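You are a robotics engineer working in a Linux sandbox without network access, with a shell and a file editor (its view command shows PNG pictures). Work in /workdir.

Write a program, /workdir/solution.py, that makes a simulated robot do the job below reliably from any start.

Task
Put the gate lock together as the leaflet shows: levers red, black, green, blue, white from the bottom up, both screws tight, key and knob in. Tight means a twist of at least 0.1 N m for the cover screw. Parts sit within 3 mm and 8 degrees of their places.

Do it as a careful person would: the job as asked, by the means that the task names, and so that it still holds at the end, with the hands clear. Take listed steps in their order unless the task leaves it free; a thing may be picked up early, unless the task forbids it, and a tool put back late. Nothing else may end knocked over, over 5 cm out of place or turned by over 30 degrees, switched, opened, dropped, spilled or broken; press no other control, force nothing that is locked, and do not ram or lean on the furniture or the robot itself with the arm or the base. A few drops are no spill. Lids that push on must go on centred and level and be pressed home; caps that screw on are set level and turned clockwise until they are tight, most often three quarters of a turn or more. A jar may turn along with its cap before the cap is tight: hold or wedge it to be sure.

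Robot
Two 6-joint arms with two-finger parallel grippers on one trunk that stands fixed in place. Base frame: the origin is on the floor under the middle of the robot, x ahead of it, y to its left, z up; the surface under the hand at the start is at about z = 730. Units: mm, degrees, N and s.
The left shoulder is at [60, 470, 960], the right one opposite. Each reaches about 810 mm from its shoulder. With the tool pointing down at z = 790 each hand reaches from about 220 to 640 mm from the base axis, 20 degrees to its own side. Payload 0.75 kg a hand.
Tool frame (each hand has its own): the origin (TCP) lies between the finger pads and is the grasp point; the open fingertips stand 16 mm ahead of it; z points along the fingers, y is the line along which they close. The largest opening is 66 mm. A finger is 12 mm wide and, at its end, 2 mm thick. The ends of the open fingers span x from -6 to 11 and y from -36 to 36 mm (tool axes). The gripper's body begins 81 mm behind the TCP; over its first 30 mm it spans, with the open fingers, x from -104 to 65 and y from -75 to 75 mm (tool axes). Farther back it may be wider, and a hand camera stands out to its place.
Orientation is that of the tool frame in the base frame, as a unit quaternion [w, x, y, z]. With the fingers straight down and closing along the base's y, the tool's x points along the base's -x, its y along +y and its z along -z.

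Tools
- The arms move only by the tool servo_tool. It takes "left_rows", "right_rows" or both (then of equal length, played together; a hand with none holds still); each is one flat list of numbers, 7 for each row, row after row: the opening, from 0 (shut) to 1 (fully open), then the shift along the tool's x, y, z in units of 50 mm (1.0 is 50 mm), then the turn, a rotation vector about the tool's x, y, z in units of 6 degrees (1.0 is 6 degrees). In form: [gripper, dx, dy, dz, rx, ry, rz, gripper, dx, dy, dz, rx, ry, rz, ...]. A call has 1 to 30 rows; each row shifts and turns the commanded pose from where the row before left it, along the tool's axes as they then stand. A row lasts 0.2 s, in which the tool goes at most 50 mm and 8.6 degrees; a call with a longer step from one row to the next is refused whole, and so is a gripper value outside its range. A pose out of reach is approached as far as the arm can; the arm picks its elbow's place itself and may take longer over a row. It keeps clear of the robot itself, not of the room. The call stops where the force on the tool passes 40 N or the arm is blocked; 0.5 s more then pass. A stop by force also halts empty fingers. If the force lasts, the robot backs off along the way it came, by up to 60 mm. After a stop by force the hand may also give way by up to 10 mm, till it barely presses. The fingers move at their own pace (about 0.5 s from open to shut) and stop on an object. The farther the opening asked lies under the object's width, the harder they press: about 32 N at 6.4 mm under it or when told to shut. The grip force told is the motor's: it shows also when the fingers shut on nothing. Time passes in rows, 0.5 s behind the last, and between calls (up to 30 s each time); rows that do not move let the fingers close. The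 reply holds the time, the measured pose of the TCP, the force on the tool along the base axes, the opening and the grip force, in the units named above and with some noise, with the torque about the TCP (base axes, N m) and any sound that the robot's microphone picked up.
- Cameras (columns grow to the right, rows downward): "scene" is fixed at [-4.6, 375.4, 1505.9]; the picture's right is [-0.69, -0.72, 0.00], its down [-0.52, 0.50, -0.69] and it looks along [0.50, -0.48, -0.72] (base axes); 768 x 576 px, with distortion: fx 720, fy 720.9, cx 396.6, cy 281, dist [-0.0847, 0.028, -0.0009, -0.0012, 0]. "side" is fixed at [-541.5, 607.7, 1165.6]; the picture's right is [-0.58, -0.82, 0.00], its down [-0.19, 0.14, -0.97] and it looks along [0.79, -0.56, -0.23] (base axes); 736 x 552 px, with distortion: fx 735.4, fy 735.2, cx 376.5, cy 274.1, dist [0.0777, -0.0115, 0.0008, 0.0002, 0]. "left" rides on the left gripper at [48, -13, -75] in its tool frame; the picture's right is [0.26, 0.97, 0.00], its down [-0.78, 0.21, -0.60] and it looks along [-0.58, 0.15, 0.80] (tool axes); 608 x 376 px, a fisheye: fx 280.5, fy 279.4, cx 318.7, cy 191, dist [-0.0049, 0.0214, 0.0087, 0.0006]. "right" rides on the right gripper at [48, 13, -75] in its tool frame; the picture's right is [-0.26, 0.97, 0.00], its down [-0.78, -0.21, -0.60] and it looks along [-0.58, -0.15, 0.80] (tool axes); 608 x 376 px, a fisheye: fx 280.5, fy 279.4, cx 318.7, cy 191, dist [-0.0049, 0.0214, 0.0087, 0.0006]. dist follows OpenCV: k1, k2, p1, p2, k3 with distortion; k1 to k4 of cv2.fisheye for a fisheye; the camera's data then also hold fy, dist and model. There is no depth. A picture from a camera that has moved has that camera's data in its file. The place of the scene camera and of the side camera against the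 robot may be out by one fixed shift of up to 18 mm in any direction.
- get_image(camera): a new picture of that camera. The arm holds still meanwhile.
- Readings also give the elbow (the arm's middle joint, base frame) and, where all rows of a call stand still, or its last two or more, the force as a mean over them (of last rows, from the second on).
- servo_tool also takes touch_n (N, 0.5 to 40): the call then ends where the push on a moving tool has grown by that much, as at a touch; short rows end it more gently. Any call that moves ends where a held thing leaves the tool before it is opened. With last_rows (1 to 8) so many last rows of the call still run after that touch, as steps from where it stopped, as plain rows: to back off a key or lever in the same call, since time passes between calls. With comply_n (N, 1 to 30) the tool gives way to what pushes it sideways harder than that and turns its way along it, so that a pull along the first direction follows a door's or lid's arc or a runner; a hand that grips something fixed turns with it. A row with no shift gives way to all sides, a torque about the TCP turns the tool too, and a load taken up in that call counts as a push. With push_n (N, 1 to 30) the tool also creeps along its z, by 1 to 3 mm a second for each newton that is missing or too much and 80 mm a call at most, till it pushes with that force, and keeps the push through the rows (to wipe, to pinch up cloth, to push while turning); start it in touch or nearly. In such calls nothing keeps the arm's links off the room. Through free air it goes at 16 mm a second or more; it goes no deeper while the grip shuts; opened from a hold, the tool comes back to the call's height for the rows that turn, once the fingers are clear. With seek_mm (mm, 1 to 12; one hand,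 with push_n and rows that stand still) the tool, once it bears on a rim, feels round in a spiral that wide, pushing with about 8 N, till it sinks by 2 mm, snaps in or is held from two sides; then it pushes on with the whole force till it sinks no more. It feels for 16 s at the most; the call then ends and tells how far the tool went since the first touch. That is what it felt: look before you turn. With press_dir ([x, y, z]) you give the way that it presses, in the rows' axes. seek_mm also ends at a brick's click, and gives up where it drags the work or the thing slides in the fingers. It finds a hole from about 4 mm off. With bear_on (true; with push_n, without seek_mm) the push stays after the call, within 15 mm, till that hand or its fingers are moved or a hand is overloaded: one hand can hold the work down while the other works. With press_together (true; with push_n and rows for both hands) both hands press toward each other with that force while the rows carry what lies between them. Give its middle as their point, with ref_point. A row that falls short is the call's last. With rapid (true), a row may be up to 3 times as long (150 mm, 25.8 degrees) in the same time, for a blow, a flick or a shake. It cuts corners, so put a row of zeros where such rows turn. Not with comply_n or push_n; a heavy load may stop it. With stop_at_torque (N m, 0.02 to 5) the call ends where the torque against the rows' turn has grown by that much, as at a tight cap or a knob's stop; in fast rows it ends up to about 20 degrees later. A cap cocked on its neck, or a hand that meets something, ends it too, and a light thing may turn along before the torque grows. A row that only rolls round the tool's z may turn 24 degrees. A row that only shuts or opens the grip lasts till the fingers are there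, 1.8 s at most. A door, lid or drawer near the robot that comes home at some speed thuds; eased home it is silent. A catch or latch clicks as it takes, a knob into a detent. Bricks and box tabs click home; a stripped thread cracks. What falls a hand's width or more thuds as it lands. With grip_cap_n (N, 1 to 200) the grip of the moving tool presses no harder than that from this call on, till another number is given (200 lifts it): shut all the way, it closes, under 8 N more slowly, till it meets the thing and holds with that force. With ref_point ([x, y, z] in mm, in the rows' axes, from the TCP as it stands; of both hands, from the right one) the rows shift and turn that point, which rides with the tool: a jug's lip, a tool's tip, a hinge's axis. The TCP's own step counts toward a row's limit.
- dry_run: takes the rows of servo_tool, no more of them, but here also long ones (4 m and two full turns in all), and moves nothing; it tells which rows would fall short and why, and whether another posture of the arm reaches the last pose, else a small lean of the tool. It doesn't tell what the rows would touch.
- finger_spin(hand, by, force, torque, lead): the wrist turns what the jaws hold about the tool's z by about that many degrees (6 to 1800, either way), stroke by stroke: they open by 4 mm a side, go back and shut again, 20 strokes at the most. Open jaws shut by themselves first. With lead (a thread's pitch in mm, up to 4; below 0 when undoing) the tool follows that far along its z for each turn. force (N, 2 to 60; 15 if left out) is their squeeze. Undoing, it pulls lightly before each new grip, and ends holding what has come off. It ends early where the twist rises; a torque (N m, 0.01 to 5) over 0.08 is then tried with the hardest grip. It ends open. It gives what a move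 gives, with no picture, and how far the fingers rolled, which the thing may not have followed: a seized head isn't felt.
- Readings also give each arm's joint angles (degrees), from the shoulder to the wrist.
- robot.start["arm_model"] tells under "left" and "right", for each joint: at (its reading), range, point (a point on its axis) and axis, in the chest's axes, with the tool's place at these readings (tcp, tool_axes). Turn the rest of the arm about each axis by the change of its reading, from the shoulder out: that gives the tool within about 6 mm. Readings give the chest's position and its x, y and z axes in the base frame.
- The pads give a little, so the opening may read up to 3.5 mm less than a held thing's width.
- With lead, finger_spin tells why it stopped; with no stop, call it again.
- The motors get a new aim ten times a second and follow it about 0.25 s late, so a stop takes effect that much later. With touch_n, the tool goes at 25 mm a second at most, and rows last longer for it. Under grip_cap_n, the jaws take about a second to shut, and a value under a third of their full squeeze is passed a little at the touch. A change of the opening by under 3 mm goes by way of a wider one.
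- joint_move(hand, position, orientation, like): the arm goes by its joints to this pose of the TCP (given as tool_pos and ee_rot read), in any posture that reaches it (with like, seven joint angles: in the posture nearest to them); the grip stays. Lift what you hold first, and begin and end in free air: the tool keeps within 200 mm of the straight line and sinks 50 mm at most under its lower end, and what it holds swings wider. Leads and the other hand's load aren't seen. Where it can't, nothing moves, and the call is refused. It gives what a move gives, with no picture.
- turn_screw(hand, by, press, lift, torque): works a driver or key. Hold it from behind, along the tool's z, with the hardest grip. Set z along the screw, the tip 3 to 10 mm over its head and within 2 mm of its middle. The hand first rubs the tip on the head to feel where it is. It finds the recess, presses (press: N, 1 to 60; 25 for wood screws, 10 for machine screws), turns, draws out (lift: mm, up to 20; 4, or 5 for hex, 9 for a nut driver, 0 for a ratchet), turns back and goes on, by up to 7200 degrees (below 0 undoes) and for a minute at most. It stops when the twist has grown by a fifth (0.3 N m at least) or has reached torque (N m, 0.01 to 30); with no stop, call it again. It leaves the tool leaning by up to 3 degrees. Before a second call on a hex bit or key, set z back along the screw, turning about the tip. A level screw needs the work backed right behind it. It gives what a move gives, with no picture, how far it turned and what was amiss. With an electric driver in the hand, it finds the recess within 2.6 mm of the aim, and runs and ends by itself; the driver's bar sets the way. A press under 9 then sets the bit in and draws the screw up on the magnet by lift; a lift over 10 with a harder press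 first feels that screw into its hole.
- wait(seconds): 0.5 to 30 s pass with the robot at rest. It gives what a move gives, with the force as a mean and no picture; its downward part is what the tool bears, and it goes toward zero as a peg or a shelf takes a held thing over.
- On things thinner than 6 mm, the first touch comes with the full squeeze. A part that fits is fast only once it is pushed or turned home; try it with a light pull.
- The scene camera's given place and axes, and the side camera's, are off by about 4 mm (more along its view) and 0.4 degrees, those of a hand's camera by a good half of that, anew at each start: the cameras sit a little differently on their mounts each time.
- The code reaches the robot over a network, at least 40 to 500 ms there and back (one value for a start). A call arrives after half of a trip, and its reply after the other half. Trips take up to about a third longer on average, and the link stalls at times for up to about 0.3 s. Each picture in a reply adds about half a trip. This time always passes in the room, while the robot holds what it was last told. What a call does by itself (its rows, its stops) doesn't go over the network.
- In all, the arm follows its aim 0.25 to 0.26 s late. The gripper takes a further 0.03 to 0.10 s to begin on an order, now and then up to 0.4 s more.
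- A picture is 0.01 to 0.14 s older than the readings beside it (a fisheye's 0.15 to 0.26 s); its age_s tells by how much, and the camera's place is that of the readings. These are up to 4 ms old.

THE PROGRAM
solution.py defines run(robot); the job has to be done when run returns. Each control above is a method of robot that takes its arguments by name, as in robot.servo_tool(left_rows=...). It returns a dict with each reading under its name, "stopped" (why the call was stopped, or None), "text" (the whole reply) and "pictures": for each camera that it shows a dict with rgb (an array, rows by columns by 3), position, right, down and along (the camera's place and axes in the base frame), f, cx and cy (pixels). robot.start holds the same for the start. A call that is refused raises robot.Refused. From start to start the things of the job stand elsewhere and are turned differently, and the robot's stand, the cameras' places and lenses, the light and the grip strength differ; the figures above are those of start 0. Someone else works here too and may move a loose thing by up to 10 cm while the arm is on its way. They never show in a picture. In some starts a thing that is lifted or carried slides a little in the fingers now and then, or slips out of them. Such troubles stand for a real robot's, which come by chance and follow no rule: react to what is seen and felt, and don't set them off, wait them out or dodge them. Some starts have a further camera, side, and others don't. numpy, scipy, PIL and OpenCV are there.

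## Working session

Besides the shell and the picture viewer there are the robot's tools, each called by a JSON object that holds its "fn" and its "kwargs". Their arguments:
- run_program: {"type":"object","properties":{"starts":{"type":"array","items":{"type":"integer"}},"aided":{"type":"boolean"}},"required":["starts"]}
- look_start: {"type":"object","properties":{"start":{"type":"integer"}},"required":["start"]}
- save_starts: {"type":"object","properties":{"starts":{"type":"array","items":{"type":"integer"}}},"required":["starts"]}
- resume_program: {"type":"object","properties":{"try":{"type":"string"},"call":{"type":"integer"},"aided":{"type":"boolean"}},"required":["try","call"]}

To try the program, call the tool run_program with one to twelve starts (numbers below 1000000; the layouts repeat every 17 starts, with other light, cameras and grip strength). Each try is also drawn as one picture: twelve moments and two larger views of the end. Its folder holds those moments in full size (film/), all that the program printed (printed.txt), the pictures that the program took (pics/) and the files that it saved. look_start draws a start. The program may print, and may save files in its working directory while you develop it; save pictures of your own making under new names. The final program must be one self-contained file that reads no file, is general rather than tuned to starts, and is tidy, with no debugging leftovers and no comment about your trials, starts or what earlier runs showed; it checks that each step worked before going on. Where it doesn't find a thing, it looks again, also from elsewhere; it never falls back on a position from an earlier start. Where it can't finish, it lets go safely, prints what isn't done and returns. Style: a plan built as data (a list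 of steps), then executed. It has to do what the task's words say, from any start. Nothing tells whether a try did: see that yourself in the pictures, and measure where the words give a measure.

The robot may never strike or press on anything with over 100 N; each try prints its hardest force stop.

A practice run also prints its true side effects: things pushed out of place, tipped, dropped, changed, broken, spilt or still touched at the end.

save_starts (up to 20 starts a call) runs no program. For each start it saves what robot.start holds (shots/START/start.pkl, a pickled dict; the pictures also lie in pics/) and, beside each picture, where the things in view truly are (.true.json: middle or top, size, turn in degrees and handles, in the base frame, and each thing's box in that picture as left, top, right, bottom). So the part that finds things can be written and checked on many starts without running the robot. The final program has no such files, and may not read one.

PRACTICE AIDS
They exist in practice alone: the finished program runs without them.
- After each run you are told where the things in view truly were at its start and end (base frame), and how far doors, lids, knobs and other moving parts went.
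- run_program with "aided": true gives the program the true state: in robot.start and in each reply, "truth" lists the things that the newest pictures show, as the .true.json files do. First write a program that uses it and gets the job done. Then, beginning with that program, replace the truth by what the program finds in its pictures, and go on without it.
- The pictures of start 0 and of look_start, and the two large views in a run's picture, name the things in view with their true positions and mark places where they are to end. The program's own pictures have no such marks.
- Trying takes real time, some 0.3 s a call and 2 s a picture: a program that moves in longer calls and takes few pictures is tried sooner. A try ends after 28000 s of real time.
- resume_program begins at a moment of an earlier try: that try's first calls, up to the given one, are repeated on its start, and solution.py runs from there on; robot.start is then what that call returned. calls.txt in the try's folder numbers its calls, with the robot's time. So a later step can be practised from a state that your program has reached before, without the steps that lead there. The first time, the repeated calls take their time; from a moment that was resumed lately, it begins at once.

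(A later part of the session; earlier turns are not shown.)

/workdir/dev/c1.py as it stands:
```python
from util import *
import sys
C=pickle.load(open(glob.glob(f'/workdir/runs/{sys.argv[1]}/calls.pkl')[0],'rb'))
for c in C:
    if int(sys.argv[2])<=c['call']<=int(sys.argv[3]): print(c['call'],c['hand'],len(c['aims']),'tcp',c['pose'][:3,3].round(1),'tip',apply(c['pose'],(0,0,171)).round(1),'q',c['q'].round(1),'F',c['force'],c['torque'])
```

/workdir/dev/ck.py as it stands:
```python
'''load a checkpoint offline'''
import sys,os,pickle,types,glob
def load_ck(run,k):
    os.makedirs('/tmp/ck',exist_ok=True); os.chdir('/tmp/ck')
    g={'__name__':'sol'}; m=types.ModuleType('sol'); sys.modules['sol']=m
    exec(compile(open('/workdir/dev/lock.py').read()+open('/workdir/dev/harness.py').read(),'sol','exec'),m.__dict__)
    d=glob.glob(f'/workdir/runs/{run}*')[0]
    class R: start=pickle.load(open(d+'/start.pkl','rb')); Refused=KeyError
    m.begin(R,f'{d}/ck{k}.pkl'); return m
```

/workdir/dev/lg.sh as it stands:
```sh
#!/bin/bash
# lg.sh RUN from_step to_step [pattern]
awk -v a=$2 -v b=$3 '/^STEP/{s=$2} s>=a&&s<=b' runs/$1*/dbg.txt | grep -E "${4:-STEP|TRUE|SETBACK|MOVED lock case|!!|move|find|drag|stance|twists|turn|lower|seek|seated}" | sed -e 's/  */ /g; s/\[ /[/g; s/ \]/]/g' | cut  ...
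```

```bash
cd /workdir; for s in 94 95 96 97 99 100 101 102 103 108; do echo "== $s"; grep -E "STEP|SETBACK" runs/063_start$s/dbg.txt | awk '{ if ($1=="STEP") printf "%s:%d/%d ", $2, $(NF-2), $NF; else printf "\n  %s\n", $0 }'; echo; grep TRUE runs/063_start$s/dbg.txt | sed 's/  TRUE //' | tr '\n' ';' | cut -c1-1200; echo; done
```

```text
== 94
0:0/0 1:37/358 2:113/484 3:147/561 4:218/719 5:258/807 6:336/976 7:368/1047 8:438/1185 9:502/1388 10:538/1447 11:538/1447 12:575/1504 13:613/1606 14:710/1824 15:840/2446 16:972/2894 17:1101/3287 
    SETBACK 647 the cover isn't where it was

0  ;1 bolt [-0.1  0.   0.   0. ];2 ring [ 0.  0.  0. -8.];3 red lever [ 0.4 -0.5  0.   0. ];4 black lever [ 0.5 -0.8  0.   0. ];5 green lever [ 0.5 -0.8  0.  -1. ];6 blue lever [-0.5  0.9  0.   0. ];7 white lever [-0.6 -0.8  0.   0. ];8 latch [ 1.4 -0.3  0.   0. ];9 follower [0.3 0.4 0.  0. ];10  ;11 cover [0.  0.  0.6 0. ];12 first screw [array([-68.3,  43.2,  31. ,  70. ])];13 second screw [array([-68.3,  43.2,  31. ,  70. ]), array([ 66.3, -43.2,  31. ,  18. ])];14 first screw [array([-68.3,  42.2,  26. ,  -3. ]), array([ 66.3, -43.2,  31. ,  18. ])];15 second screw [array([-68.3,  43.2,  25. ,  57. ]), array([ 66.3, -43.2,  26. , -53. ])];16 first screw [array([-68.3,  43.2,  25. ,  57. ]), array([ 66.3, -43.2,  25. ,   7. ])];

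== 95
0:0/0 1:33/365 
    SETBACK 22 the bolt isn't where it was
2:119/512 3:151/582 4:189/674 5:219/753 6:253/844 7:288/943 8:319/1010 9:354/1092 10:401/1242 11:401/1242 12:456/1393 13:500/1531 14:529/1600 15:648/2028 16:770/2590 17:930/3088 18:981/3290 19:1007/3320 20:1046/3453 
0  ;1 bolt [0.1 0.6 0.  0. ];2 ring [ 0.1  1.   0.  21. ];3 red lever [-0.3 -0.6  0.   2. ];4 black lever [0.6 0.7 0.  1. ];5 green lever [-0.3  0.1  0.   1. ];6 blue lever [ 0.7 -0.6  0.   1. ];7 white lever [ 0.8 -1.4  0.   1. ];8 latch [-0.6 -0.2  0.   0. ];9 follower [-0.1 -0.6  0.   1. ];10  ;11 cover [0.  0.  0.6 0. ];12 first screw [array([-67.9,  42.2,  31. , 180. ])];13 second screw [array([-67.9,  42.2,  31. , 180. ]), array([ 65.9, -42.4,  31. ,  37. ])];14 first screw [array([-67.9,  42.2,  26. , 101. ]), array([ 66. , -43.4,  31. ,  37. ])];15 second screw [array([-66.9,  42.3,  25. , 171. ]), array([ 66. , -43.4,  26. , -36. ])];16 first screw [array([-67.9,  42.2,  25. , 171. ]), array([ 66. , -43.4,  25. ,  30. ])];17 second screw [array([-67.9,  42.2,  25. , 151. ]), array([ 66. , -43.4,  25. ,  30. ])];18  ;19 key [ 0.1  0.  -0.4 -1. ];

== 96
0:0/0 1:30/360 2:88/457 3:131/555 4:166/644 5:196/722 6:225/815 7:254/914 8:278/987 
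    SETBACK 261 the latch isn't in its place
9:353/1215 10:415/1336 11:431/1377 12:480/1530 13:509/1616 14:556/1813 15:666/2503 16:773/3006 17:864/3286 18:898/3435 19:919/3473 
0  ;1 bolt [-0.2 -0.   0.   0. ];2 ring [ -0.3  -0.1   0.  -10. ];3 red lever [-0.7 -0.6  0.  -1. ];4 black lever [-0.6  0.2  0.  -1. ];5 green lever [ 0.4  0.6  0.  -1. ];6 blue lever [-0.6  0.4  0.   0. ];7 white lever [-0.8 -0.8  0.   1. ];8 latch [-0.1  0.8  0.  -1. ];9 follower [-0.7 -0.8  0.   1. ];10  ;11 cover [-1.   1.   0.6  0. ];12 first screw [array([-68.6,  42.4,  31. , -65. ])];13 second screw [array([-68.5,  43.4,  31. , -65. ]), array([ 65.5, -43.3,  31. , -38. ])];14 first screw [array([ -68.3,   42.2,   26. , -129. ]), array([ 66.3, -43.2,  31. , -39. ])];15 second screw [array([-68.3,  43.2,  25. , -80. ]), array([  66.3,  -43.2,   26. , -129. ])];16 first screw [array([-68.3,  43.2,  25. , -80. ]), array([ 66.3, -43.2,  25. , -66. ])];17 second screw [array([-68.3,  42.2,  25. , -98. ]), array([ 66.3, -43.2,  25. , -65. ])];18  ;

== 97
0:0/0 1:34/331 2:99/433 3:126/504 4:168/608 5:204/703 6:268/849 7:303/934 8:337/1031 9:376/1132 
    SETBACK 272 the follower doesn't show between the fingers
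10:431/1254 11:449/1306 
    SETBACK 325 the cover doesn't show between the fingers
12:526/1421 13:555/1483 14:620/1667 15:743/2194 16:861/2735 17:971/3106 18:1069/3435 19:1093/3469 
0  ;1 bolt [-0.1 -1.   0.   0. ];2 ring [ -1.   0.   0. -21.];3 red lever [0.5 0.5 0.  0. ];4 black lever [ 0.5 -0.3  0.   1. ];5 green lever [ 0.4 -0.8  0.   1. ];6 blue lever [ 0.5 -1.1  0.   0. ];7 white lever [ 0.4 -0.3  0.   1. ];8 latch [-0.3  0.2  0.   0. ];9 follower [-0.3 -1.   0.   1. ];10  ;11 cover [-0.  -1.   0.6  0. ];12 first screw [array([-68.3,  42.2,  31. , -83. ])];13 second screw [array([-68.3,  42.2,  31. , -83. ]), array([ 66.3, -43.2,  31. , -63. ])];14 first screw [array([ -68.,   42.,   26., -158.]), array([ 67., -43.,  31., -63.])];15 second screw [array([-69.,  42.,  25., -91.]), array([  66.,  -43.,   26., -131.])];16 first screw [array([-69.,  42.,  25., -91.]), array([ 66., -43.,  25., -71.])];17 second screw [array([ -67.8,   43.6,   25. , -113. ]), array([ 66.9, -42.6,  25. , -68. ])];18  ;

== 99
0:0/0 1:29/304 2:95/397 3:144/523 4:175/604 5:202/680 6:234/764 7:259/830 8:286/907 9:331/1083 10:357/1151 11:373/1214 12:404/1287 13:435/1380 14:461/1433 15:571/1884 16:674/2359 17:781/2679 18:817/2812 19:841/2842 20:865/2925 
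0  ;1 bolt [-0.1  0.   0.   0. ];2 ring [  0.   0.   0. -45.];3 red lever [-0.6 -0.5  0.   0. ];4 black lever [ 0.5 -0.8  0.   0. ];5 green lever [-0.6 -1.3  0.   0. ];6 blue lever [-0.5 -1.1  0.   0. ];7 white lever [-0.6 -0.8  0.   0. ];8 latch [-0.3  0.2  0.   0. ];9 follower [-0.3 -1.   0.   0. ];10  ;11 cover [-1.   0.1  0.6 -1. ];12 first screw [array([-67.8,  43.6,  31. , -34. ])];13 second screw [array([ 65.8, -43.5,  31. ,  91. ]), array([-67.8,  43.6,  31. , -34. ])];14 first screw [array([ 66.6, -42.3,  31. ,  91. ]), array([ -68.6,   42.4,   26. , -118. ])];15 second screw [array([ 65.6, -42.3,  26. ,   9. ]), array([-68.5,  43.4,  25. , -43. ])];16 first screw [array([ 65.6, -42.3,  25. ,  83. ]), array([-68.5,  43.4,  25. , -43. ])];17 second screw [array([ 65.5, -43.3,  25. ,  83. ]), array([-68.6,  42.4,  25. , -61. ])];18  ;19 key [-0.2  0.9 -0.4  0. ];20 knob [ -0.9   0.7  -0.4 -86. ];

== 100
0:0/0 1:32/363 2:91/457 3:134/559 4:164/636 5:193/708 6:221/785 7:253/869 8:279/937 9:314/1039 10:347/1129 11:364/1180 12:420/1367 13:450/1443 14:531/1606 15:640/2172 16:749/2697 17:872/3046 18:913/3192 19:933/3227 20:959/3279 
0  ;1 bolt [-0.7  0.3  0.   0. ];2 ring [  0.1   0.6   0.  -93. ];3 red lever [-0.9 -0.1  0.   1. ];4 black lever [-0.3  0.1  0.   0. ];5 green lever [-0.8 -0.4  0.   0. ];6 blue lever [ 0.4 -0.5  0.   0. ];7 white lever [-0.1 -0.1  0.   0. ];8 latch [0.3 0.8 0.  0. ];9 follower [-0.7 -0.4  0.   0. ];10  ;11 cover [-1.   0.2  0.6  0. ];12 first screw [array([-69. ,  43.6,  31. ,  73. ])];13 second screw [array([-69. ,  43.6,  31. ,  73. ]), array([ 66., -43.,  31., 123.])];14 first screw [array([-68.7,  42.2,  26. ,  -4. ]), array([ 65.6, -42.6,  31. , 123. ])];15 second screw [array([-67.3,  44. ,  25. ,  59. ]), array([ 65.6, -42.6,  26.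 ,  47. ])];16 first screw [array([-68.3,  44.2,  25. ,  59. ]), array([ 65.6, -42.6,  25. , 111. ])];17 second screw [array([-68.3,  44.2,  25. ,  25. ]), array([ 65.6, -42.6,  25. , 111. ])];18  ;19 key [-0.5 -0.1 -0.4 -2. ];20 knob [  -0.6    0.6   -0.4 -178. ];

== 101
0:0/1 1:33/319 2:99/429 3:131/505 4:199/658 5:229/731 6:297/893 7:325/966 8:385/1090 9:418/1178 10:482/1304 11:482/1305 12:521/1404 13:553/1518 14:584/1597 15:700/2316 16:818/2803 17:928/3184 18:1011/3482 
0  ;1 bolt [-0.1  0.5  0.   0. ];2 ring [  0.6   0.    0.  110. ];3 red lever [ 0.5 -0.7  0.   0. ];4 black lever [ 0.5 -1.   0.   0. ];5 green lever [ 0.5 -0.5  0.   0. ];6 blue lever [ 0.5 -0.3  0.   0. ];7 white lever [ 0.5 -1.   0.   0. ];8 latch [ 0.  -0.3  0.   0. ];9 follower [-0.9 -0.3  0.   1. ];10  ;11 cover [-0.   1.   0.6  0. ];12 first screw [array([ -68.8,   42.8,   31. , -121. ])];13 second screw [array([ -68.8,   42.8,   31. , -121. ]), array([  65.8,  -42.9,   31. , -136. ])];14 first screw [array([-68.8,  42.8,  26. , 170. ]), array([  65.8,  -42.9,   31. , -136. ])];15 second screw [array([ -68.,   43.,   25., -130.]), array([ 65., -44.,  26., 155.])];16 first screw [array([ -68.,   43.,   25., -130.]), array([  65.,  -44.,   25., -143.])];17 second screw [array([ -68.,   43.,   25., -150.]), array([  65.,  -43.,   25., -150.])];

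== 102
0:0/0 1:31/374 2:91/467 3:124/552 4:158/642 5:184/716 6:244/860 7:278/943 8:303/1008 9:338/1114 10:368/1188 11:385/1236 12:412/1310 13:440/1371 14:466/1435 15:574/1828 16:684/2291 17:794/2592 18:831/2726 19:869/2787 20:909/2875 
0  ;1 bolt [-0.1 -0.5  0.   0. ];2 ring [ -0.6  -0.    0.  179. ];3 red lever [-0.6  0.2  0.  -1. ];4 black lever [-0.5  0.5  0.   0. ];5 green lever [-0.6 -0.6  0.  -1. ];6 blue lever [ 0.5  0.6  0.  -1. ];7 white lever [-0.6 -0.3  0.   1. ];8 latch [ 0.4 -0.3  0.   0. ];9 follower [-0.7  0.3  0.  -1. ];10  ;11 cover [-1.   0.   0.6 -1. ];12 first screw [array([-68.5,  43.4,  31. , -81. ])];13 second screw [array([ 65.5, -43.3,  31. , 151. ]), array([-68.5,  43.4,  31. , -81. ])];14 first screw [array([ 65.6, -42.3,  31. , 151. ]), array([ -68.6,   42.4,   26. , -161. ])];15 second screw [array([ 66.6, -42.3,  26. ,  85. ]), array([-68.6,  42.4,  25. , -91. ])];16 first screw [array([ 65.6, -42.3,  25. , 142. ]), array([-68.5,  43.4,  25. , -91. ])];17 second screw [array([ 65.6, -42.3,  25. , 142. ]), array([ -68.5,   43.4,   25. , -110. ])];18  ;19 key [-0.3 -0.1 -0.4  0. ];20 knob [ -0.9   0.7  -0.4 175. ];

== 103
0:0/0 1:30/325 2:99/427 3:126/494 4:155/568 5:183/640 6:210/727 7:233/787 8:257/854 9:303/1039 10:338/1128 11:359/1193 12:408/1388 13:447/1484 
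    SETBACK 355 the second screw doesn't show between the fingers

    SETBACK 365 the hands can't get at the second screw

    SETBACK 374 the hands can't get at the second screw

    SETBACK 382 the hands can't get at the second screw

    SETBACK 390 the hands can't get at the second screw

    SETBACK 398 the hands can't get at the second screw

    SETBACK 410 the second screw isn't where it was

    SETBACK 428 stopped in row 5 (right hand): the held thing left the tool; the commanded pose is now the measured one
14:647/1836 
    SETBACK 435 the cover isn't where it was

    SETBACK 537 the fingers miss the first screw

    SETBACK 632 the fingers miss the first screw

    SETBACK 727 the fingers miss the first screw

    SETBACK 822 the fingers miss the first screw

    SETBACK 917 the fingers miss the first screw

    SETBACK 1012 the fingers miss the first screw

    SETBACK 1108 the fingers miss the first screw

0  ;1 bolt [-0.2 -0.1  0.   0. ];2 ring [   0.5   -0.3    0.  -167. ];3 red lever [ 0.1 -0.7  0.   0. ];4 black lever [-0.7  0.1  0.   0. ];5 green lever [ 0.1 -0.4  0.   0. ];6 blue lever [ 0.2 -0.2  0.   0. ];7 white lever [0.1 0.  0.  0. ];8 latch [ 1.1 -1.2  0.   0. ];9 follower [ 0.4 -0.2  0.  -1. ];10  ;11 cover [0.  0.  0.6 0. ];12 first screw [array([-67.5,  43. ,  31. ,  -3. ])];13 second screw [array([-67.5,  43. ,  31. ,  -3. ])];14 first screw [];

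== 108
0:0/0 1:31/343 2:96/442 3:156/578 4:188/662 5:218/743 6:248/825 7:277/911 8:306/995 9:356/1181 10:385/1251 11:402/1310 12:433/1378 13:477/1517 14:509/1602 15:626/1998 16:734/2561 17:848/2848 18:923/3239 19:944/3274 
    SETBACK 670 something holds the fingers off the key

0  ;1 bolt [0.7 0.3 0.  0. ];2 ring [  0.3  -0.1   0.  180. ];3 red lever [1.  0.4 0.  0. ];4 black lever [0.7 0.1 0.  0. ];5 green lever [ 0.  -0.5  0.   0. ];6 blue lever [-0.2 -0.3  0.   0. ];7 white lever [ 0.1 -0.5  0.   1. ];8 latch [1.  0.3 0.  0. ];9 follower [0.4 0.3 0.  1. ];10  ;11 cover [-0.1  1.   0.6  0. ];12 first screw [array([-67.6,  43. ,  31. ,  -5. ])];13 second screw [array([ 66.7, -43.1,  31. , -40. ]), array([-67.6,  43. ,  31. ,  -5. ])];14 first screw [array([ 65.5, -42.3,  31. , -40. ]), array([-68.8,  43.9,  26. , -81. ])];15 second screw [array([  65.8,  -43.3,   26. , -125. ]), array([-67.8,  43.1,  25. , -12. ])];16 first screw [array([ 65.9, -43.3,  25. , -45. ]), array([-68. ,  44.1,  25. , -12. ])];17 second screw [array([ 65.9, -43.3,  25. , -46. ]), array([-68. ,  44.1,  25. , -28. ])];18  ;
```

```bash
cd /workdir; dev/lg.sh 063_start103 12 14 | cut -c1-220 | head -150
```

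```text
STEP 12 put the first screw in call 316 t 408.5 wall 1388
 move left lean 14 w 11 cost 1.8 True [252.14 124.92 730.07] [407.68 -27.33 752.91]
 lower [0.58 -0.66 0.17] [-0.1 0.1 1.3]
 move left lean 14 w 11 cost 0.7 True [251.35 126.07 774.24] [407.68 -27.33 752.91]
 lower [1.4 -1.24 12.3] [-0.4 1.3 4.7]
 lower [1.19 -1.75 12.02] [0.6 -0.7 8.6]
 lower [0.18 -0.03 0.65] [-2.8 5.3 1.2]
 lower [0.18 -0.03 0.65] [-2.8 5.3 1.2]
 seated first screw True [-0.67 0.49 -0. -0.01 -0. -0.01]
 TRUE 12 first screw [array([-67.5, 43. , 31. , -3.])]
STEP 13 put the second screw in call 344 t 447.3 wall 1484
 move right lean 7 w 11 cost 1.3 True [268.73 35.88 729.99] [334.75 -170.73 750.47]
 lower [1.16 0.13 0.82] [-1.4 -3.5 -0.1]
 SETBACK 355 the second screw doesn't show between the fingers
 !! servo_tool 356 stopped in row 1 (right hand): the held thing left the tool; the commanded pose is now the measured one ["left joints allow a turn about the tool's z o
 find second screw True [400.11 -28.3 782.77 137.25 75.17 38.17]
 move None
 SETBACK 365 the hands can't get at the second screw
 find second screw True [401.02 -30.49 789.46 -170.01 9.3 -26.14]
 move None
 SETBACK 374 the hands can't get at the second screw
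 find second screw True [404.06 -33.17 787.5 -157.59 36.56 -11.08]
 move None
 SETBACK 382 the hands can't get at the second screw
 find second screw True [403.51 -30.86 788.08 -171.32 -24.99 -21.75]
 move None
 SETBACK 390 the hands can't get at the second screw
 find second screw True [404.16 -33.26 789.38 -157.46 -57.02 -20.58]
 move None
 SETBACK 398 the hands can't get at the second screw
 find second screw True [409.23 -21.3 751.25 18.59 7.15 -66.06]
 move right lean 0 w 11 cost 1.9 True [409.23 -21.3 751.25] [334.75 -170.73 750.47]
 SETBACK 410 the second screw isn't where it was
 find second screw True [412. -24.21 756.88 21.46 0.93 -110.78]
 move right lean 0 w 11 cost 2.0 True [412. -24.21 756.88] [334.75 -170.73 750.47]
 lower [-0.16 -0.13 0.3] [-1.7 -4. 0.4]
 !! servo_tool 428 stopped in row 5 (right hand): the held thing left the tool; the commanded pose is now the measured one ["right joints allow a turn about the tool's z 
 SETBACK 428 stopped in row 5 (right hand): the held thing left the tool; the commanded pose is now the measured one
 TRUE 13 second screw [array([-67.5, 43. , 31. , -3.])]
STEP 14 run the first screw down call 432 t 647.9 wall 1836
 SETBACK 435 the cover isn't where it was
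 find cover True [369.19 -100.95 759.4 -0. -0. -83.66]
 lower [-0.67 0.1 -0.67] [-3. -3.8 1.5]
 lower [0.45 0.2 0.2] [-4.2 -4.6 -0.3]
 lower [-0.21 0.35 0.44] [-3.1 -3.6 0.7]
 lower [0.63 0.13 -0.02] [-2.8 -4.1 1.3]
 lower [-0.34 -0.36 -0.31] [-2.5 -4.6 0.6]
 lower [-1.68 0.4 -0.06] [-4.1 -3.6 0.]
 lower [0.16 -0.26 -0.02] [-3.2 -4.2 1.]
 lower [0.3 0.5 0.06] [-3.4 -3.3 0.2]
 lower [0.03 -0.3 0.24] [-2.2 -3.3 0.6]
 lower [-0.04 -0.08 -0.12] [-2.6 -4.1 1.]
 SETBACK 537 the fingers miss the first screw
 lower [1.51 -0.68 0.32] [-3.3 -3.9 -0.8]
 lower [0.45 -0.42 -0.4] [-3.6 -4.2 0.3]
 lower [-0.4 0.76 0.42] [-3.3 -3.4 0.6]
 lower [-0.39 -0.7 0.14] [-3.7 -4.9 0.1]
 lower [0.75 0.19 0.48] [-2.4 -3.5 0.5]
 lower [0.8 -0.27 0.19] [-2.6 -3.6 1.3]
 lower [0.56 -0.18 -0.06] [-3.2 -4.1 1.1]
 lower [-0.4 0.16 0.61] [-3.5 -4.3 1.]
 lower [-1.01 -0.14 -1.1] [-3.2 -4.3 0.9]
 lower [-0.02 -0.57 0.18] [-3.1 -4.5 0.4]
 SETBACK 632 the fingers miss the first screw
 lower [-0.5 -0.09 0.6] [-3.2 -5.2 0.8]
 lower [0.03 0.6 0.28] [-2.7 -4.4 0.8]
 lower [0.11 0.15 0.3] [-3.4 -2.8 -0.3]
 lower [-0.52 0.48 0.32] [-2.6 -3.7 1.]
 lower [-0.22 -0.32 0.22] [-2.3 -3.1 0.6]
 lower [1.05 -0.16 -0.21] [-2.8 -2.3 1.]
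 lower [0.41 -0.65 0.28] [-2.9 -3.9 0.5]
 lower [0.1 -0.12 0.24] [-3.2 -4.2 1.1]
 lower [0.66 0.01 0.65] [-2.4 -3.8 0.5]
 lower [0.3 0.54 -0.29] [-3.1 -4.7 1.1]
 SETBACK 727 the fingers miss the first screw
 lower [0.12 -0.19 0.27] [-2.9 -3.3 1.4]
 lower [-0.42 0.18 -0.38] [-3. -3.8 0.9]
 lower [-0.2 0.25 -0.08] [-3.2 -4.6 0.6]
 lower [0.2 -0.28 0.03] [-3.4 -3.6 1.1]
 lower [0.52 0.06 0.92] [-2.6 -2. 1.6]
 lower [0.07 0.16 -0.11] [-2.5 -3.7 0.4]
 lower [-0.51 0.3 0.53] [-2.6 -3.9 0.7]
 lower [0.31 -1.13 0.44] [-3.6 -4. 1.2]
 lower [-0.29 0.12 0.08] [-3.4 -4.2 1.1]
 lower [0.4 0.03 -0.57] [-2.4 -4. 1.]
 SETBACK 822 the fingers miss the first screw
 lower [0.33 -0.08 -0.57] [-2.8 -4.4 -0.1]
 lower [0.49 -0.33 -0.53] [-3.7 -3.8 0.3]
 lower [0.43 0.05 -0.06] [-3. -4.2 0.8]
 lower [0.43 0.28 0.03] [-3.1 -3.8 0.3]
 lower [0.51 0.39 0.38] [-3.9 -4.4 0.3]
 lower [0.5 0.02 0.41] [-2.9 -3.8 0.1]
 lower [0.63 0.93 0.32] [-2.4 -3.3 0.1]
 lower [0.82 -0.31 -0.44] [-3. -3. 1.1]
 lower [-0.25 0.44 0.3] [-3.5 -4.5 0.8]
 lower [0.95 -0.32 0.45] [-2.5 -2. 0.4]
 SETBACK 917 the fingers miss the first screw
 lower [0.63 -0.12 0.06] [-2.8 -4.5 0.7]
 lower [0.48 0.43 -0.29] [-1.9 -4.4 1.2]
 lower [0.22 -0.08 -0.44] [-3.7 -4. 0.9]
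 lower [0.29 -0.53 -0.12] [-3.6 -4.1 0.8]
 lower [0.68 0.33 -0.19] [-3.1 -4.6 0.5]
 lower [0.83 0.02 -0.15] [-3.9 -4.4 0.8]
 lower [0.4 0.61 -0.62] [-2.3 -4.7 1.5]
 lower [0.45 0.12 0.59] [-2.7 -5. 0.7]
 lower [0.39 0.73 0.5] [-3.2 -3.2 0.2]
 lower [-0.19 0.48 -0.08] [-2.5 -4.4 0.2]
 SETBACK 1012 the fingers miss the first screw
 lower [-1.21 -0.01 -1.25] [-2.2 -3. 0.9]
 lower [1.18 -0.45 0.74] [-3.3 -3.9 1.]
 lower [0.01 0.93 0.33] [-2.1 -3.6 1.3]
 lower [1.01 -0.8 0.2] [-2.9 -3.8 0.7]
 lower [1.08 0.19 -0.22] [-2.7 -3.6 1.2]
 lower [0.48 0.69 -0.06] [-1.9 -4. 0.6]
 lower [-0.45 -0.55 -0.35] [-3.1 -4.6 1.2]
 lower [-0.21 0.03 0.2] [-2.8 -4.8 0.3]
 lower [0.09 -0.34 -0.26] [-2.9 -4.2 0.]
 lower [0.09 -0.25 -0.16] [-3.2 -3.9 0.4]
 SETBACK 1108 the fingers miss the first screw
 TRUE 14 first screw []
```

```bash
cd /workdir; awk '/^STEP 13/,/SETBACK 365/' runs/063_start103/dbg.txt | cut -c1-260 | head -50; cat dev/vf.py | head -30; awk '/^STEP 12/,/^STEP 13/' runs/063_start103/dbg.txt | cut -c1-200
```

```text
STEP 13 put the second screw in call 344 t 447.3 wall 1484
  move right lean 7 w 11 cost 1.3 True [268.73  35.88 729.99] [ 334.75 -170.73  750.47]
   #204 c347 SCREW 0.63/61 [-1.75  1.24 -0.06 -0.03 -0.02 -0.01]
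   #205 c347 SCREW 0.63/61 [-1.77  1.26 -0.03 -0.03 -0.02 -0.04]
  approach 20 [-0.23 -1.56 -1.4 ] [ 0.02  0.32 -0.13]
   #206 c349 SCREW 0.62/75 [-0.16 -0.2  -0.06 -0.    0.   -0.  ]
   #207 c349 SCREW 0.63/75 [-0.17 -0.19 -0.06 -0.    0.   -0.09]
  approach 5 [ 0.53 -0.59  0.32] [-0.1  -0.15  0.3 ]
  lower [1.16 0.13 0.82] [-1.4 -3.5 -0.1]
  reach [1.13 0.13 0.82]
  grip right 0 -> 9.2 33.3
   #208 c355 SCREW 0.06/2 [-0.12 -0.   -0.04  0.03 -0.65 -0.  ]
   #209 c355 SCREW 0.00/0 [-0. -0.  0.  0. -0. -0.]
   #210 c355 SCREW 0.03/2 [ 0.02 -0.02  0.    0.09  0.07 -0.03]
   #211 c355 SCREW 0.00/0 [ 0.  0.  0.  0. -0. -0.]
   #212 c355 SCREW 0.00/0 [-0. -0.  0.  0.  0. -0.]
   #213 c355 SCREW 0.00/0 [-0. -0.  0.  0.  0. -0.]
   #214 c355 SCREW 0.02/2 [-0.02  0.01 -0.02 -0.05 -0.05  0.02]
   #215 c355 SCREW 0.06/10 [ 6.81  0.03  8.56 -0.22  4.82  0.07]
   #216 c355 SCREW 0.00/0 [ 0.  0.  0. -0. -0. -0.]
   #217 c355 SCREW 0.00/0 [ 0.  0.  0. -0. -0. -0.]
   #218 c355 SCREW 0.01/1 [-0.01  0.01 -0.01 -0.03 -0.01  0.01]
   #219 c355 SCREW 0.06/11 [ 3.64  0.01  9.6  -0.21  0.81  0.04]
   #220 c355 SCREW 0.00/0 [-0.  0.  0. -0.  0. -0.]
   #221 c355 SCREW 0.00/0 [-0.  0.  0. -0.  0. -0.]
  SETBACK 355 the second screw doesn't show between the fingers
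  !! servo_tool 356 stopped in row 1 (right hand): the held thing left the tool; the commanded pose is now the measured one ["left joints allow a turn about the tool's z of: [180.0, -160.0]", 'stopped in row 1 (right hand): the held thing left the tool; the co
  best second screw 0.32 [252.  12. 730.   0.   0.   0.]
  best second screw 0.44 [400.15 -28.16 782.78 137.38  74.85  38.09]
  find second screw True [400.11 -28.3  782.77 137.25  75.17  38.17]
  move None
  SETBACK 365 the hands can't get at the second screw
"""view logged fits: vf.py run ids [scale] [radius]"""
from util import *
import sys,lock
TH={t.name:t.shape for t in lock_parts()}
def shp(n): return getattr(lock,n,None) or TH.get(n)
class FA: 
    def __init__(s,e): s.q=np.zeros(6); s.width=e['width']; s.e=e; s.mount=inv(e['tool'])@e['pose']; s.hand=e['hand']
    def true_pose(s,q): return s.e['tool']
def pic(e): return Picture(FA(e),dict(rgb=e['rgb'],f=280.5,fy=279.4,cx=318.7,cy=191.,dist=np.array([-0.0049,0.0214,0.0087,0.0006])))
class Lazy(list):
    dir=None
    def __getitem__(s,i):
        e=list.__getitem__(s,i)
        if isinstance(e['rgb'],tuple):
            f=open(s.dir+'/fitpics.bin','rb'); f.seek(e['rgb'][0]); return dict(e,rgb=cv2.imdecode(np.frombuffer(f.read(e['rgb'][1]),np.uint8),1))
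        return e if e['rgb'].ndim==3 else dict(e,rgb=cv2.imdecode(e['rgb'],1))
def fits(run):
    f=sorted(glob.glob(f'/workdir/runs/{run}*/fits.pkl'))[-1]; L=Lazy(pickle.load(open(f,'rb'))); L.dir=f[:-9]; return L
def show(e,scale=1,r=None,guess=False,plain=False):
    p=pic(e); im=cv2.resize(p.rgb,None,fx=scale,fy=scale,interpolation=cv2.INTER_CUBIC); sh=shp(e['name'])
    if p.rgb.mean()<200: im=(255*(im/255.)**0.7).astype(np.uint8)
    sol=[(shp(n),T) for n,T in e['solids'] if shp(n)]+p.fingers()
    for T,col in ([(e['guess'],(255,0,0))] if guess else [])+([] if plain else [(e['fit'],(0,255,0))]):
        for u in p.outline(sh,T,sol)[1]:
            x,y=np.round((u+.5)*scale-.5).astype(int); im[y:y+1+(scale>2),x:x+1+(scale>2)]=col
    if r:
        x,y=(np.clip(p.project(apply(e['fit'],sh.middle)),0,(607,375))*scale).astype(int); R=int(r*scale)
        im=cv2.copyMakeBorder(im,R,R,R,R,cv2.BORDER_CONSTANT)[y:y+2*R,x:x+2*R].copy()
    cv2.putText(im,f"{e['name']} {e['score']:.2f}",(3,14),0,.5,(255,255,0),1); return im
if __name__=='__main__':
STEP 12 put the first screw in call 316 t 408.5 wall 1388
  move left lean 14 w 11 cost 1.8 True [252.14 124.92 730.07] [407.68 -27.33 752.91]
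   #186 c319 SCREW 0.49/52 [-1.06 -1.13 -0.06 -0.   -0.01  0.03]
   #187 c319 SCREW 0.49/52 [-1.09 -1.14 -0.03 -0.01 -0.01  0.1 ]
  approach 20 [ 1.76 -0.43  0.9 ] [-0.26  0.01 -0.21]
   #188 c321 SCREW 0.52/65 [ 0.12 -0.2   0.09 -0.03  0.01 -0.01]
   #189 c321 SCREW 0.52/64 [ 0.13 -0.2   0.09 -0.02  0.01 -0.11]
  approach 5 [ 0.4  -0.18  0.26] [-0.02 -0.15  0.23]
  lower [ 0.58 -0.66  0.17] [-0.1  0.1  1.3]
  reach [ 0.58 -0.64  0.17]
  grip left 0 -> 9.5 32.9
   #190 c328 SCREW 0.80/95 [ 0.59 -0.02  0.3   0.08 -0.23 -0.22]
   #191 c328 SCREW 0.79/94 [ 0.62 -0.02  0.3   0.04 -0.17 -0.33]
  move left lean 14 w 11 cost 0.7 True [251.35 126.07 774.24] [407.68 -27.33 752.91]
   #192 c330 SCREW 0.73/86 [ 0.73  0.04  0.2  -0.39 -0.17  0.  ]
   #193 c330 SCREW 0.74/90 [ 0.95 -0.01 -0.2  -0.48 -0.35 -0.1 ]
   #194 c330 COVER 0.51/482 [ 1.23  0.71 -0.95  0.12  0.14 -0.22]
   #195 c330 COVER 0.52/489 [ 1.33  0.68 -0.98  0.15  0.14 -0.22]
  aim [-1.8  -0.69 41.91  0.05 -4.14 30.35]
  approach 15 [-1.38 -0.72  0.35] [ 0.07 -0.2   0.26]
   #196 c332 SCREW 0.57/68 [ 0.73  0.03  0.1  -0.51 -0.32  0.04]
   #197 c332 SCREW 0.62/77 [ 1.17 -0.08 -0.78 -0.61 -0.74 -0.06]
   #198 c332 COVER 0.57/581 [-0.06 -0.01 -0.86  0.06  0.1   0.04]
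   #199 c332 COVER 0.57/577 [-0.06 -0.02 -0.86  0.07  0.1   0.05]
  aim [ 1.13 -1.87 26.53 -0.71 -2.85 29.64]
  approach 5 [ 0.21 -0.05  0.43] [ 0.14  0.24 -0.09]
  lineup [ 1.26 -1.11  3.77] [-2.9  4.2  3.7] [-56.  55.  53.   2.  57.  -2.]
  lower [ 1.4  -1.24 12.3 ] [-0.4  1.3  4.7]
  grope 1.2 False 12.3 [ 1.15 -1.11 12.4 ] [ 3.7 -5.4 -0.7]
  lower [ 1.19 -1.75 12.02] [ 0.6 -0.7  8.6]
  grope 2.0 True 12.0 [0.05 0.22 8.93] [ 2.9 -5.7 -1.5]
  lower [ 0.18 -0.03  0.65] [-2.8  5.3  1.2]
  lower [ 0.18 -0.03  0.65] [-2.8  5.3  1.2]
  grip left 21 -> 20.6 0.1
   #200 c344 COVER 0.50/493 [ 1.23  0.   -0.81  0.06  0.18 -0.06]
   #201 c344 COVER 0.50/489 [ 1.16 -0.03 -0.85  0.09  0.19 -0.09]
   #202 c344 SCREW 0.42/32 [-0.67  0.49 -0.   -0.01 -0.   -0.01]
   #203 c344 SCREW 0.61/45 [-0.88  0.62 -1.82 -0.28 -0.01  0.07]
  seated first screw True [-0.67  0.49 -0.   -0.01 -0.   -0.01]
  TRUE 12 first screw [array([-67.5,  43. ,  31. ,  -3. ])]
STEP 13 put the second screw in call 344 t 447.3 wall 1484
```

```bash
cd /workdir/dev; python3 vf.py 063_start103 204,206,208p,208 3 70; python3 c1.py 063_start103 346 357 | cut -c1-250; sed -n 350,360p ../runs/063_start103/calls.txt | cut -c1-300
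```

```text
346 right 14 tcp [267.9  38.8 804.7] tip [277.4  65.5 636. ] q [66.9 43.  74.1  1.5 53.5 21.8] F [-1.4 -3.2  0.9] [0.03, 0.04, -0.03]
348 right 1 tcp [268.6  34.9 780.4] tip [278.7  58.8 611.4] q [66.8 45.3 74.8  0.8 51.3 21.9] F [ 0.7 -1.3  1.1] [0.05, 0.0, -0.02]
350 right 1 tcp [270.2  35.3 773.4] tip [282.1  55.4 604. ] q [67.1 46.8 73.3 -0.6 52.3 23. ] F [-0.7 -3.1  0.8] [0.08, -0.03, 0.0]
351 right 1 tcp [269.1  36.2 767.2] tip [283.   53.9 597.7] q [67.6 47.8 72.6 -1.8 52.6 24.4] F [-2.2 -3.4  0.8] [0.06, -0.04, 0.0]
352 right 1 tcp [269.6  37.2 762.6] tip [284.2  52.2 592.9] q [67.8 49.  71.2 -2.5 53.6 24.6] F [-1.4 -3.5 -0.1] [0.06, 0.01, -0.01]
353 right 0 tcp [269.5  36.9 762.7] tip [285.1  51.2 593. ] q [67.9 49.  71.1 -3.  53.7 25.2] F [-0.1 -3.   0.6] [0.11, 0.0, 0.02]
354 right 4 tcp [269.7  37.2 808.1] tip [286.   51.7 638.5] q [68.  44.5 70.4 -3.  58.9 25.2] F [ 0.9 -0.3 -1.6] [0.08, -0.03, -0.01]
356 left 0 tcp [328.1 440.8 929. ] tip [327.5 441.2 758. ] q [ -7.6  -9.7 126.8   2.1  62.6  -8.4] F [ 0.7 -0.2 -0.7] [-0.04, -0.06, 0.01]
357 right 0 tcp [270.   37.3 808.7] tip [286.3  51.8 639.1] q [68.  44.4 70.3 -3.  59.  25.2] F [0.4 0.5 0.3] [-0.1, 0.05, 0.02]
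350 462.1 s servo_tool
351 462.8 s servo_tool
352 463.6 s servo_tool
353 464.6 s servo_tool
354 466.1 s servo_tool
355 466.6 s get_image
356 467.8 s servo_tool
357 468.5 s servo_tool
358 469.7 s servo_tool
359 474.3 s servo_tool
360 478.1 s servo_tool
```

View /workdir/m1.png

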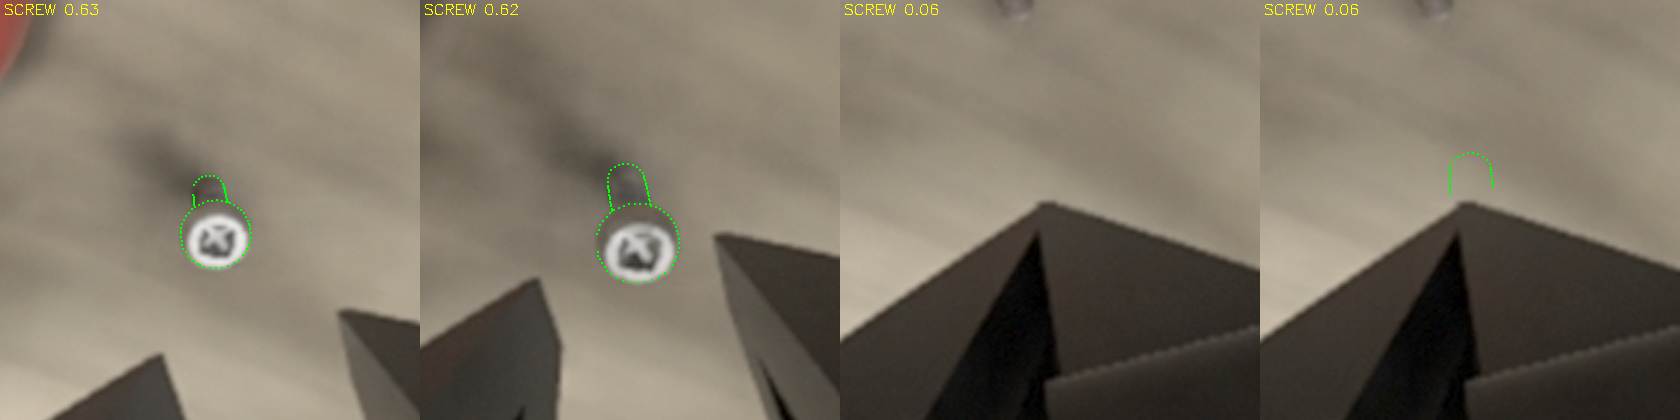

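```bash
cd /workdir; awk '/^STEP 19/,/^STEP 20/' runs/063_start108/dbg.txt | cut -c1-200 | head -40; echo ======94; awk '/^STEP 17/,/^STEP 18/' runs/063_start94/dbg.txt | cut -c1-200 | head -40; echo =====96;  awk '/^STEP 8/,/^STEP 9/' runs/063_start96/dbg.txt | grep -v '#' | cut -c1-200 | head -50; cat dev/t1.py
```

```text
STEP 19 put the key in call 662 t 944.0 wall 3274
  move right lean 42 w 6 cost 4.0 True [596.59 -43.72 735.79] [ 356.21 -120.42  743.3 ]
   #330 c664 KEY 0.65/198 [ 0.81  0.75  0.46 -0.13 -0.66  0.26]
   #331 c664 KEY 0.72/298 [ 0.68  0.78  0.3  -0.07 -0.44  0.33]
  approach 20 [-1.87  1.39  0.02] [-0.1   0.16 -0.16]
  approach 5 [-2.29 -0.39 -3.44] [ 0.42  0.68 -0.56]
  lower [1.96 1.58 6.07] [ 0.1 -0.2 -1.2]
  SETBACK 670 something holds the fingers off the key
  move right lean 42 w 6 cost 4.1 True [597.14 -45.08 736.26] [ 356.21 -120.42  743.3 ]
   #332 c674 KEY 0.72/286 [-0.09  0.1   0.25 -0.01  0.01 -0.09]
   #333 c674 KEY 0.72/286 [-0.09  0.11  0.24 -0.    0.01 -0.09]
  approach 20 [-0.27  0.28 -0.1 ] [-0.22  0.05  0.32]
  approach 5 [3.34 2.05 9.15] [-0.39 -0.5   0.18]
  lower [-0.57 -0.89  0.09] [0.2 1.3 1.7]
  reach [-0.57 -0.89  0.09]
  grip right 0 -> 5.8 25.9
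   #334 c683 KEY 0.71/345 [ 0.15  0.12 -0.01 -0.41 -0.    0.33]
   #335 c683 KEY 0.68/328 [ 0.94  0.07  1.1  -0.23 -1.06  0.46]
  move right lean 42 w 6 cost 1.0 True [597.11 -44.65 776.51] [ 356.21 -120.42  743.3 ]
   #336 c685 KEY 0.60/291 [ 0.1   0.17 -0.07 -0.5   0.2   0.1 ]
   #337 c685 KEY 0.61/292 [ 0.34  0.1   1.15 -0.48 -0.05  0.05]
   #338 c685 COVER 0.63/428 [ 0.41  1.63 -0.13 -0.09 -0.16 -0.18]
   #339 c685 COVER 0.63/429 [ 0.43  1.71 -0.15 -0.1  -0.14 -0.18]
  aim [ 3.12 -4.82 42.76 -2.53 -3.5   0.3 ]
  approach 15 [-0.43 -0.18  1.  ] [-0.1   0.25 -0.07]
   #340 c687 KEY 0.58/283 [ 0.39  0.15  0.39 -0.45 -0.09  0.07]
   #341 c687 KEY 0.59/281 [ 0.32  0.11  1.03 -0.53  0.02 -0.04]
   #342 c687 COVER 0.55/432 [ 0.4   0.01 -0.62 -0.09 -0.03 -0.26]
   #343 c687 COVER 0.57/444 [ 0.36 -0.1  -0.66 -0.08 -0.09 -0.21]
  aim [ 0.45 -0.29 31.33 -1.66 -2.35  0.33]
  approach 5 [0.33 0.38 0.31] [-0.    0.22 -0.14]
  lineup [1.24 2.42 3.29] [-0.2  0.9  4.5] [ 69.  25. 108. -61.  51. 116.]
  lower [ 0.54  2.71 20.09] [-1.7 -0.2  9.6]
  grope 1.2 False 20.1 [ 1.9   3.47 19.82] [0.8 2.4 1. ]
  lower [ 2.45  4.29 20.09] [-1.5 -0.5  7.6]
  grope 2.0 False 20.1 [ 1.59  2.38 19.71] [ 1.1  3.5 -0.6]
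  lower [ 1.22  2.2  19.68] [-0.4  0.7  5.8]
  grope 2.8 False 19.7 [ 2.3   1.39 19.45] [2.1 2.  0.1]
  lower [ 1.71  1.82 19.59] [-0.7  0.2  8.3]
  approach 15 [0.57 3.87 0.74] [-0.2  -0.32  0.1 ]
======94
STEP 17 tighten the second screw call 642 t 1101.8 wall 3287
  MOVED lock case [417.0, -205.0, 748.0] [411.0, -202.0, 755.0] -89.0 -85.0
  MOVED dead bolt [416.0, -235.0, 746.0] [411.0, -232.0, 751.0] -89.0 -84.0
  MOVED brass ward ring [381.0, -208.0, 738.0] [375.0, -207.0, 745.0] -97.0 -93.0
  MOVED red-marked lock lever [412.0, -193.0, 740.0] [404.0, -189.0, 747.0] -89.0 -84.0
  MOVED black-marked lock lever [414.0, -193.0, 744.0] [407.0, -190.0, 751.0] -89.0 -84.0
  MOVED green-marked lock lever [412.0, -193.0, 748.0] [405.0, -190.0, 755.0] -90.0 -85.0
  MOVED blue-marked lock lever [414.0, -192.0, 752.0] [407.0, -190.0, 759.0] -88.0 -84.0
  MOVED white-marked lock lever [410.0, -192.0, 756.0] [402.0, -190.0, 763.0] -91.0 -87.0
  MOVED bevelled latch [456.0, -234.0, 746.0] [451.0, -227.0, 750.0] -89.0 -84.0
  MOVED brass follower [449.0, -183.0, 747.0] [441.0, -178.0, 755.0] -88.0 -84.0
  MOVED lock cover plate [418.0, -205.0, 767.0] [411.0, -203.0, 774.0] -89.0 -85.0
  MOVED cross screwdriver [460.0, -138.0, 874.0] [443.0, -128.0, 878.0] -59.0 -114.0
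   #320 c643 DRIVER 0.37/217 [ 0.07  0.27  0.32  1.75 -2.09 -0.02]
   #321 c643 DRIVER 0.38/225 [-0.07  0.17  0.39  2.03 -2.1   0.12]
  tip right [[ -4.23  -4.46 171.12]
 [  1.39   0.69   2.29]]
  MOVED lock case [411.0, -202.0, 755.0] [411.0, -201.0, 748.0] -85.0 -85.0
  MOVED dead bolt [411.0, -232.0, 751.0] [411.0, -231.0, 746.0] -84.0 -84.0
  MOVED brass ward ring [375.0, -207.0, 745.0] [375.0, -206.0, 738.0] -93.0 -93.0
  MOVED red-marked lock lever [404.0, -189.0, 747.0] [405.0, -188.0, 740.0] -84.0 -85.0
  MOVED black-marked lock lever [407.0, -190.0, 751.0] [407.0, -188.0, 744.0] -84.0 -85.0
  MOVED green-marked lock lever [405.0, -190.0, 755.0] [405.0, -188.0, 748.0] -85.0 -85.0
  MOVED blue-marked lock lever [407.0, -190.0, 759.0] [407.0, -188.0, 752.0] -84.0 -83.0
  MOVED white-marked lock lever [402.0, -190.0, 763.0] [403.0, -188.0, 756.0] -87.0 -87.0
  MOVED bevelled latch [451.0, -227.0, 750.0] [451.0, -226.0, 746.0] -84.0 -85.0
  MOVED brass follower [441.0, -178.0, 755.0] [441.0, -177.0, 747.0] -84.0 -84.0
  MOVED lock cover plate [411.0, -203.0, 774.0] [411.0, -200.0, 767.0] -85.0 -85.0
  MOVED cross screwdriver [443.0, -128.0, 878.0] [377.0, -250.0, 895.0] -114.0 41.0
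   #322 c647 DRIVER 0.36/214 [ 0.01  0.14  0.15  1.82 -2.35  0.03]
   #323 c647 DRIVER 0.39/233 [-0.15  0.    0.8   2.   -2.33  0.17]
   #324 c647 COVER 0.65/511 [-4.57 -7.61  0.05  0.02 -0.09  3.74]
   #325 c647 COVER 0.66/520 [-4.64 -7.66  0.06  0.02 -0.11  3.85]
  SETBACK 647 the cover isn't where it was
  MOVED cross screwdriver [377.0, -250.0, 895.0] [324.0, -507.0, 857.0] 41.0 -127.0
  best cover 0.6 [ 414.   -196.    759.4    -0.      0.    -83.71]
   #326 c657 COVER 0.61/653 [ 0.46  0.3   0.17  0.01 -0.2  -0.77]
   #327 c657 COVER 0.60/656 [ 0.52 -0.63 -0.11  0.05  0.41  0.05]
   #328 c657 COVER 0.68/659 [ 1.2   0.94 -1.12  0.    0.45 -0.16]
  find cover True [ 414.08 -197.4   759.4    -0.      0.    -84.53]
=====96
STEP 8 put the latch in call 219 t 278.8 wall 987
  move right lean 14 w 18 cost 5.4 True [ 310.42 -433.47  730.  ] [ 455.06 -129.39  743.29]
  approach 20 [ 0.93 -0.89  0.99] [ 0.13 -0.11  0.11]
  approach 5 [-0.7   0.93 -1.31] [ 0.05 -0.05  0.15]
  lower [ 0.46  0.3  -0.96] [0.4 0.6 1.7]
  reach [ 0.46  0.3  -0.96]
  grip right 0 -> 17.5 33.4
  move right lean 14 w 18 cost 1.1 True [ 311.45 -434.    775.68] [ 455.06 -129.39  743.29]
  aim [ 5.28 -0.55 50.18  0.09 -4.04 -0.22]
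  approach 15 [2.81 0.45 1.74] [ 0.45 -0.04  0.06]
  aim [ 0.45  2.   39.11  0.16 -2.54 -0.03]
  approach 5 [-0.25 -0.14  0.04] [-0.29  0.24  0.02]
  lineup [0.34 1.09 1.79] [-1.4 -0.6  7.7] [ 32.  37.  89.  18.  47. -71.]
  lower [ 0.21  1.51 15.34] [-4.4 -2.3  8.6]
  grope 1.2 True 15.3 [ 1.61  0.3  12.07] [ 2.9  2.  -5.1]
  lower [ 0.65 -0.29  1.16] [-3.4 -4.   5.4]
  lower [ 0.82 -0.19  1.06] [-5.5 -4.5  8.8]
  aim [ 1.59  0.98  8.12 -0.12 -2.76  0.1 ]
  aim [-0.27  0.07  8.54  0.11  0.27  0.19]
  adjusted [-0.26  0.07 -0.45]
  grip right 22.5 -> 22.1 0.9
  seated latch True [ 1.73 -0.19 -0.04 -0.07 -0.04  0.2 ]
  seated latch True [ 1.55 -0.14 -0.05  0.   -0.    0.16]
  seated latch True [ 1.56  0.28 -0.06  0.   -0.09  0.1 ]
  seated latch True [ 1.45 -0.16 -0.06 -0.02 -0.06  0.14]
  SETBACK 261 the latch isn't in its place
  approach 20 [1.5  2.17 0.33] [ 0.34 -0.12 -0.18]
  approach 5 [ 0.3  -0.24  0.24] [-0.17  0.19 -0.1 ]
  lower [-0.38 -0.92 -0.34] [1.1 0.7 0.1]
  reach [-0.38 -0.92 -0.34]
  grip right 0 -> 17.7 33.0
  drag [-0.08  1.45 -0.  ] [ 461.9  -198.6   754.66] [-2.8 -0.8 -0.5]
  grip right 22.5 -> 22.8 0.0
  seated latch True [ 1.08  0.58 -0.02 -0.02  0.03 -0.34]
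  TRUE 8 latch [-0.1  0.8  0.  -1. ]
STEP 9 put the follower in call 275 t 353.4 wall 1215
import sys,json,glob,time,cv2,numpy as np
from ck import load_ck
def pics(m,run,ids):
    d=glob.glob(f'/workdir/runs/{run}*')[0]; out=[]
    calls=[int(l.split()[0]) for l in open(d+'/calls.txt') if 'get_image' in l]
    files=sorted((f for f in glob.glob(d+'/pics/*.json') if '/000_' not in f),key=lambda f:int(f.split('/')[-1].split('_')[0]))
    for i in [c for c in calls if c>ids][:3]:
        f=files[calls.index(i)]; data=json.load(open(f)); data['rgb']=cv2.imread(f[:-4]+'png')[...,::-1].copy()
        for k in('position','right','down','along','dist'): data[k]=np.array(data[k])
        a=m.HANDS.arms[f.split('_')[-1][:-5]]; a.q=m.inverse(a.hand,a.camera_pose(data)@m.inv(a.given_mount)); a.width=66
        out.append(m.Picture(a,data))
    return out
def draw(m,P,shape,poses):
    ims=[]
    for p in P:
        im=p.rgb.copy()
        for T,col in zip(poses,((0,255,0),(255,0,0),(0,0,255))):
            for u in p.outline(shape,T,p.fingers())[1]: im[int(u[1]+.5),int(u[0]+.5)]=col
        ims.append(im)
    return np.hstack(ims)
if __name__=='__main__':
    rows=[]
    import pickle
    for run,k,name,call in [('061_start86',1,'bolt',35),('061_start90',1,'bolt',47),('061_start90',11,'cover',366),('061_start92',11,'cover',322)]:
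        m=load_ck(run,k); sc=m.HANDS.scene; t=sc.things[name]
        C=[c for c in pickle.load(open(f'/workdir/runs/{run}/calls.pkl','rb')) if c['call']==call][0]
        L=[e for e in pickle.load(open(f'/workdir/runs/{run}/fits.pkl','rb')) if e['call']<call-1 and e['name']==name.upper()][-1]
        last=C['pose']@m.inv(L['tool'])@L['fit']
        t.lose(); P=pics(m,run,call); t0=time.process_time()
        T=m.Tumble(t,P,m.height_map(sc.solids(),sc.clutter)); pr=T.proposals(last)
        print(run,name,'last',m.untwist(last),round(time.process_time()-t0,1))
        res=[]
        for ag,pose in pr[:8]:
            f=m.Guess(t.shape,pose,m.frame(None,m.apply(pose,t.shape.middle)),(2,2,2,2,2,2),sc.solids()).search(P); res.append((f.score,f.pose))
            print('  ',round(ag,2),m.untwist(pose),round(f.score,2),round(f.support),m.untwist(f.pose))
        rows.append(draw(m,P,t.shape,[max(res,key=lambda r:r[0])[1]]))
    cv2.imwrite('/workdir/m1.png',np.vstack(rows)[...,::-1])
```

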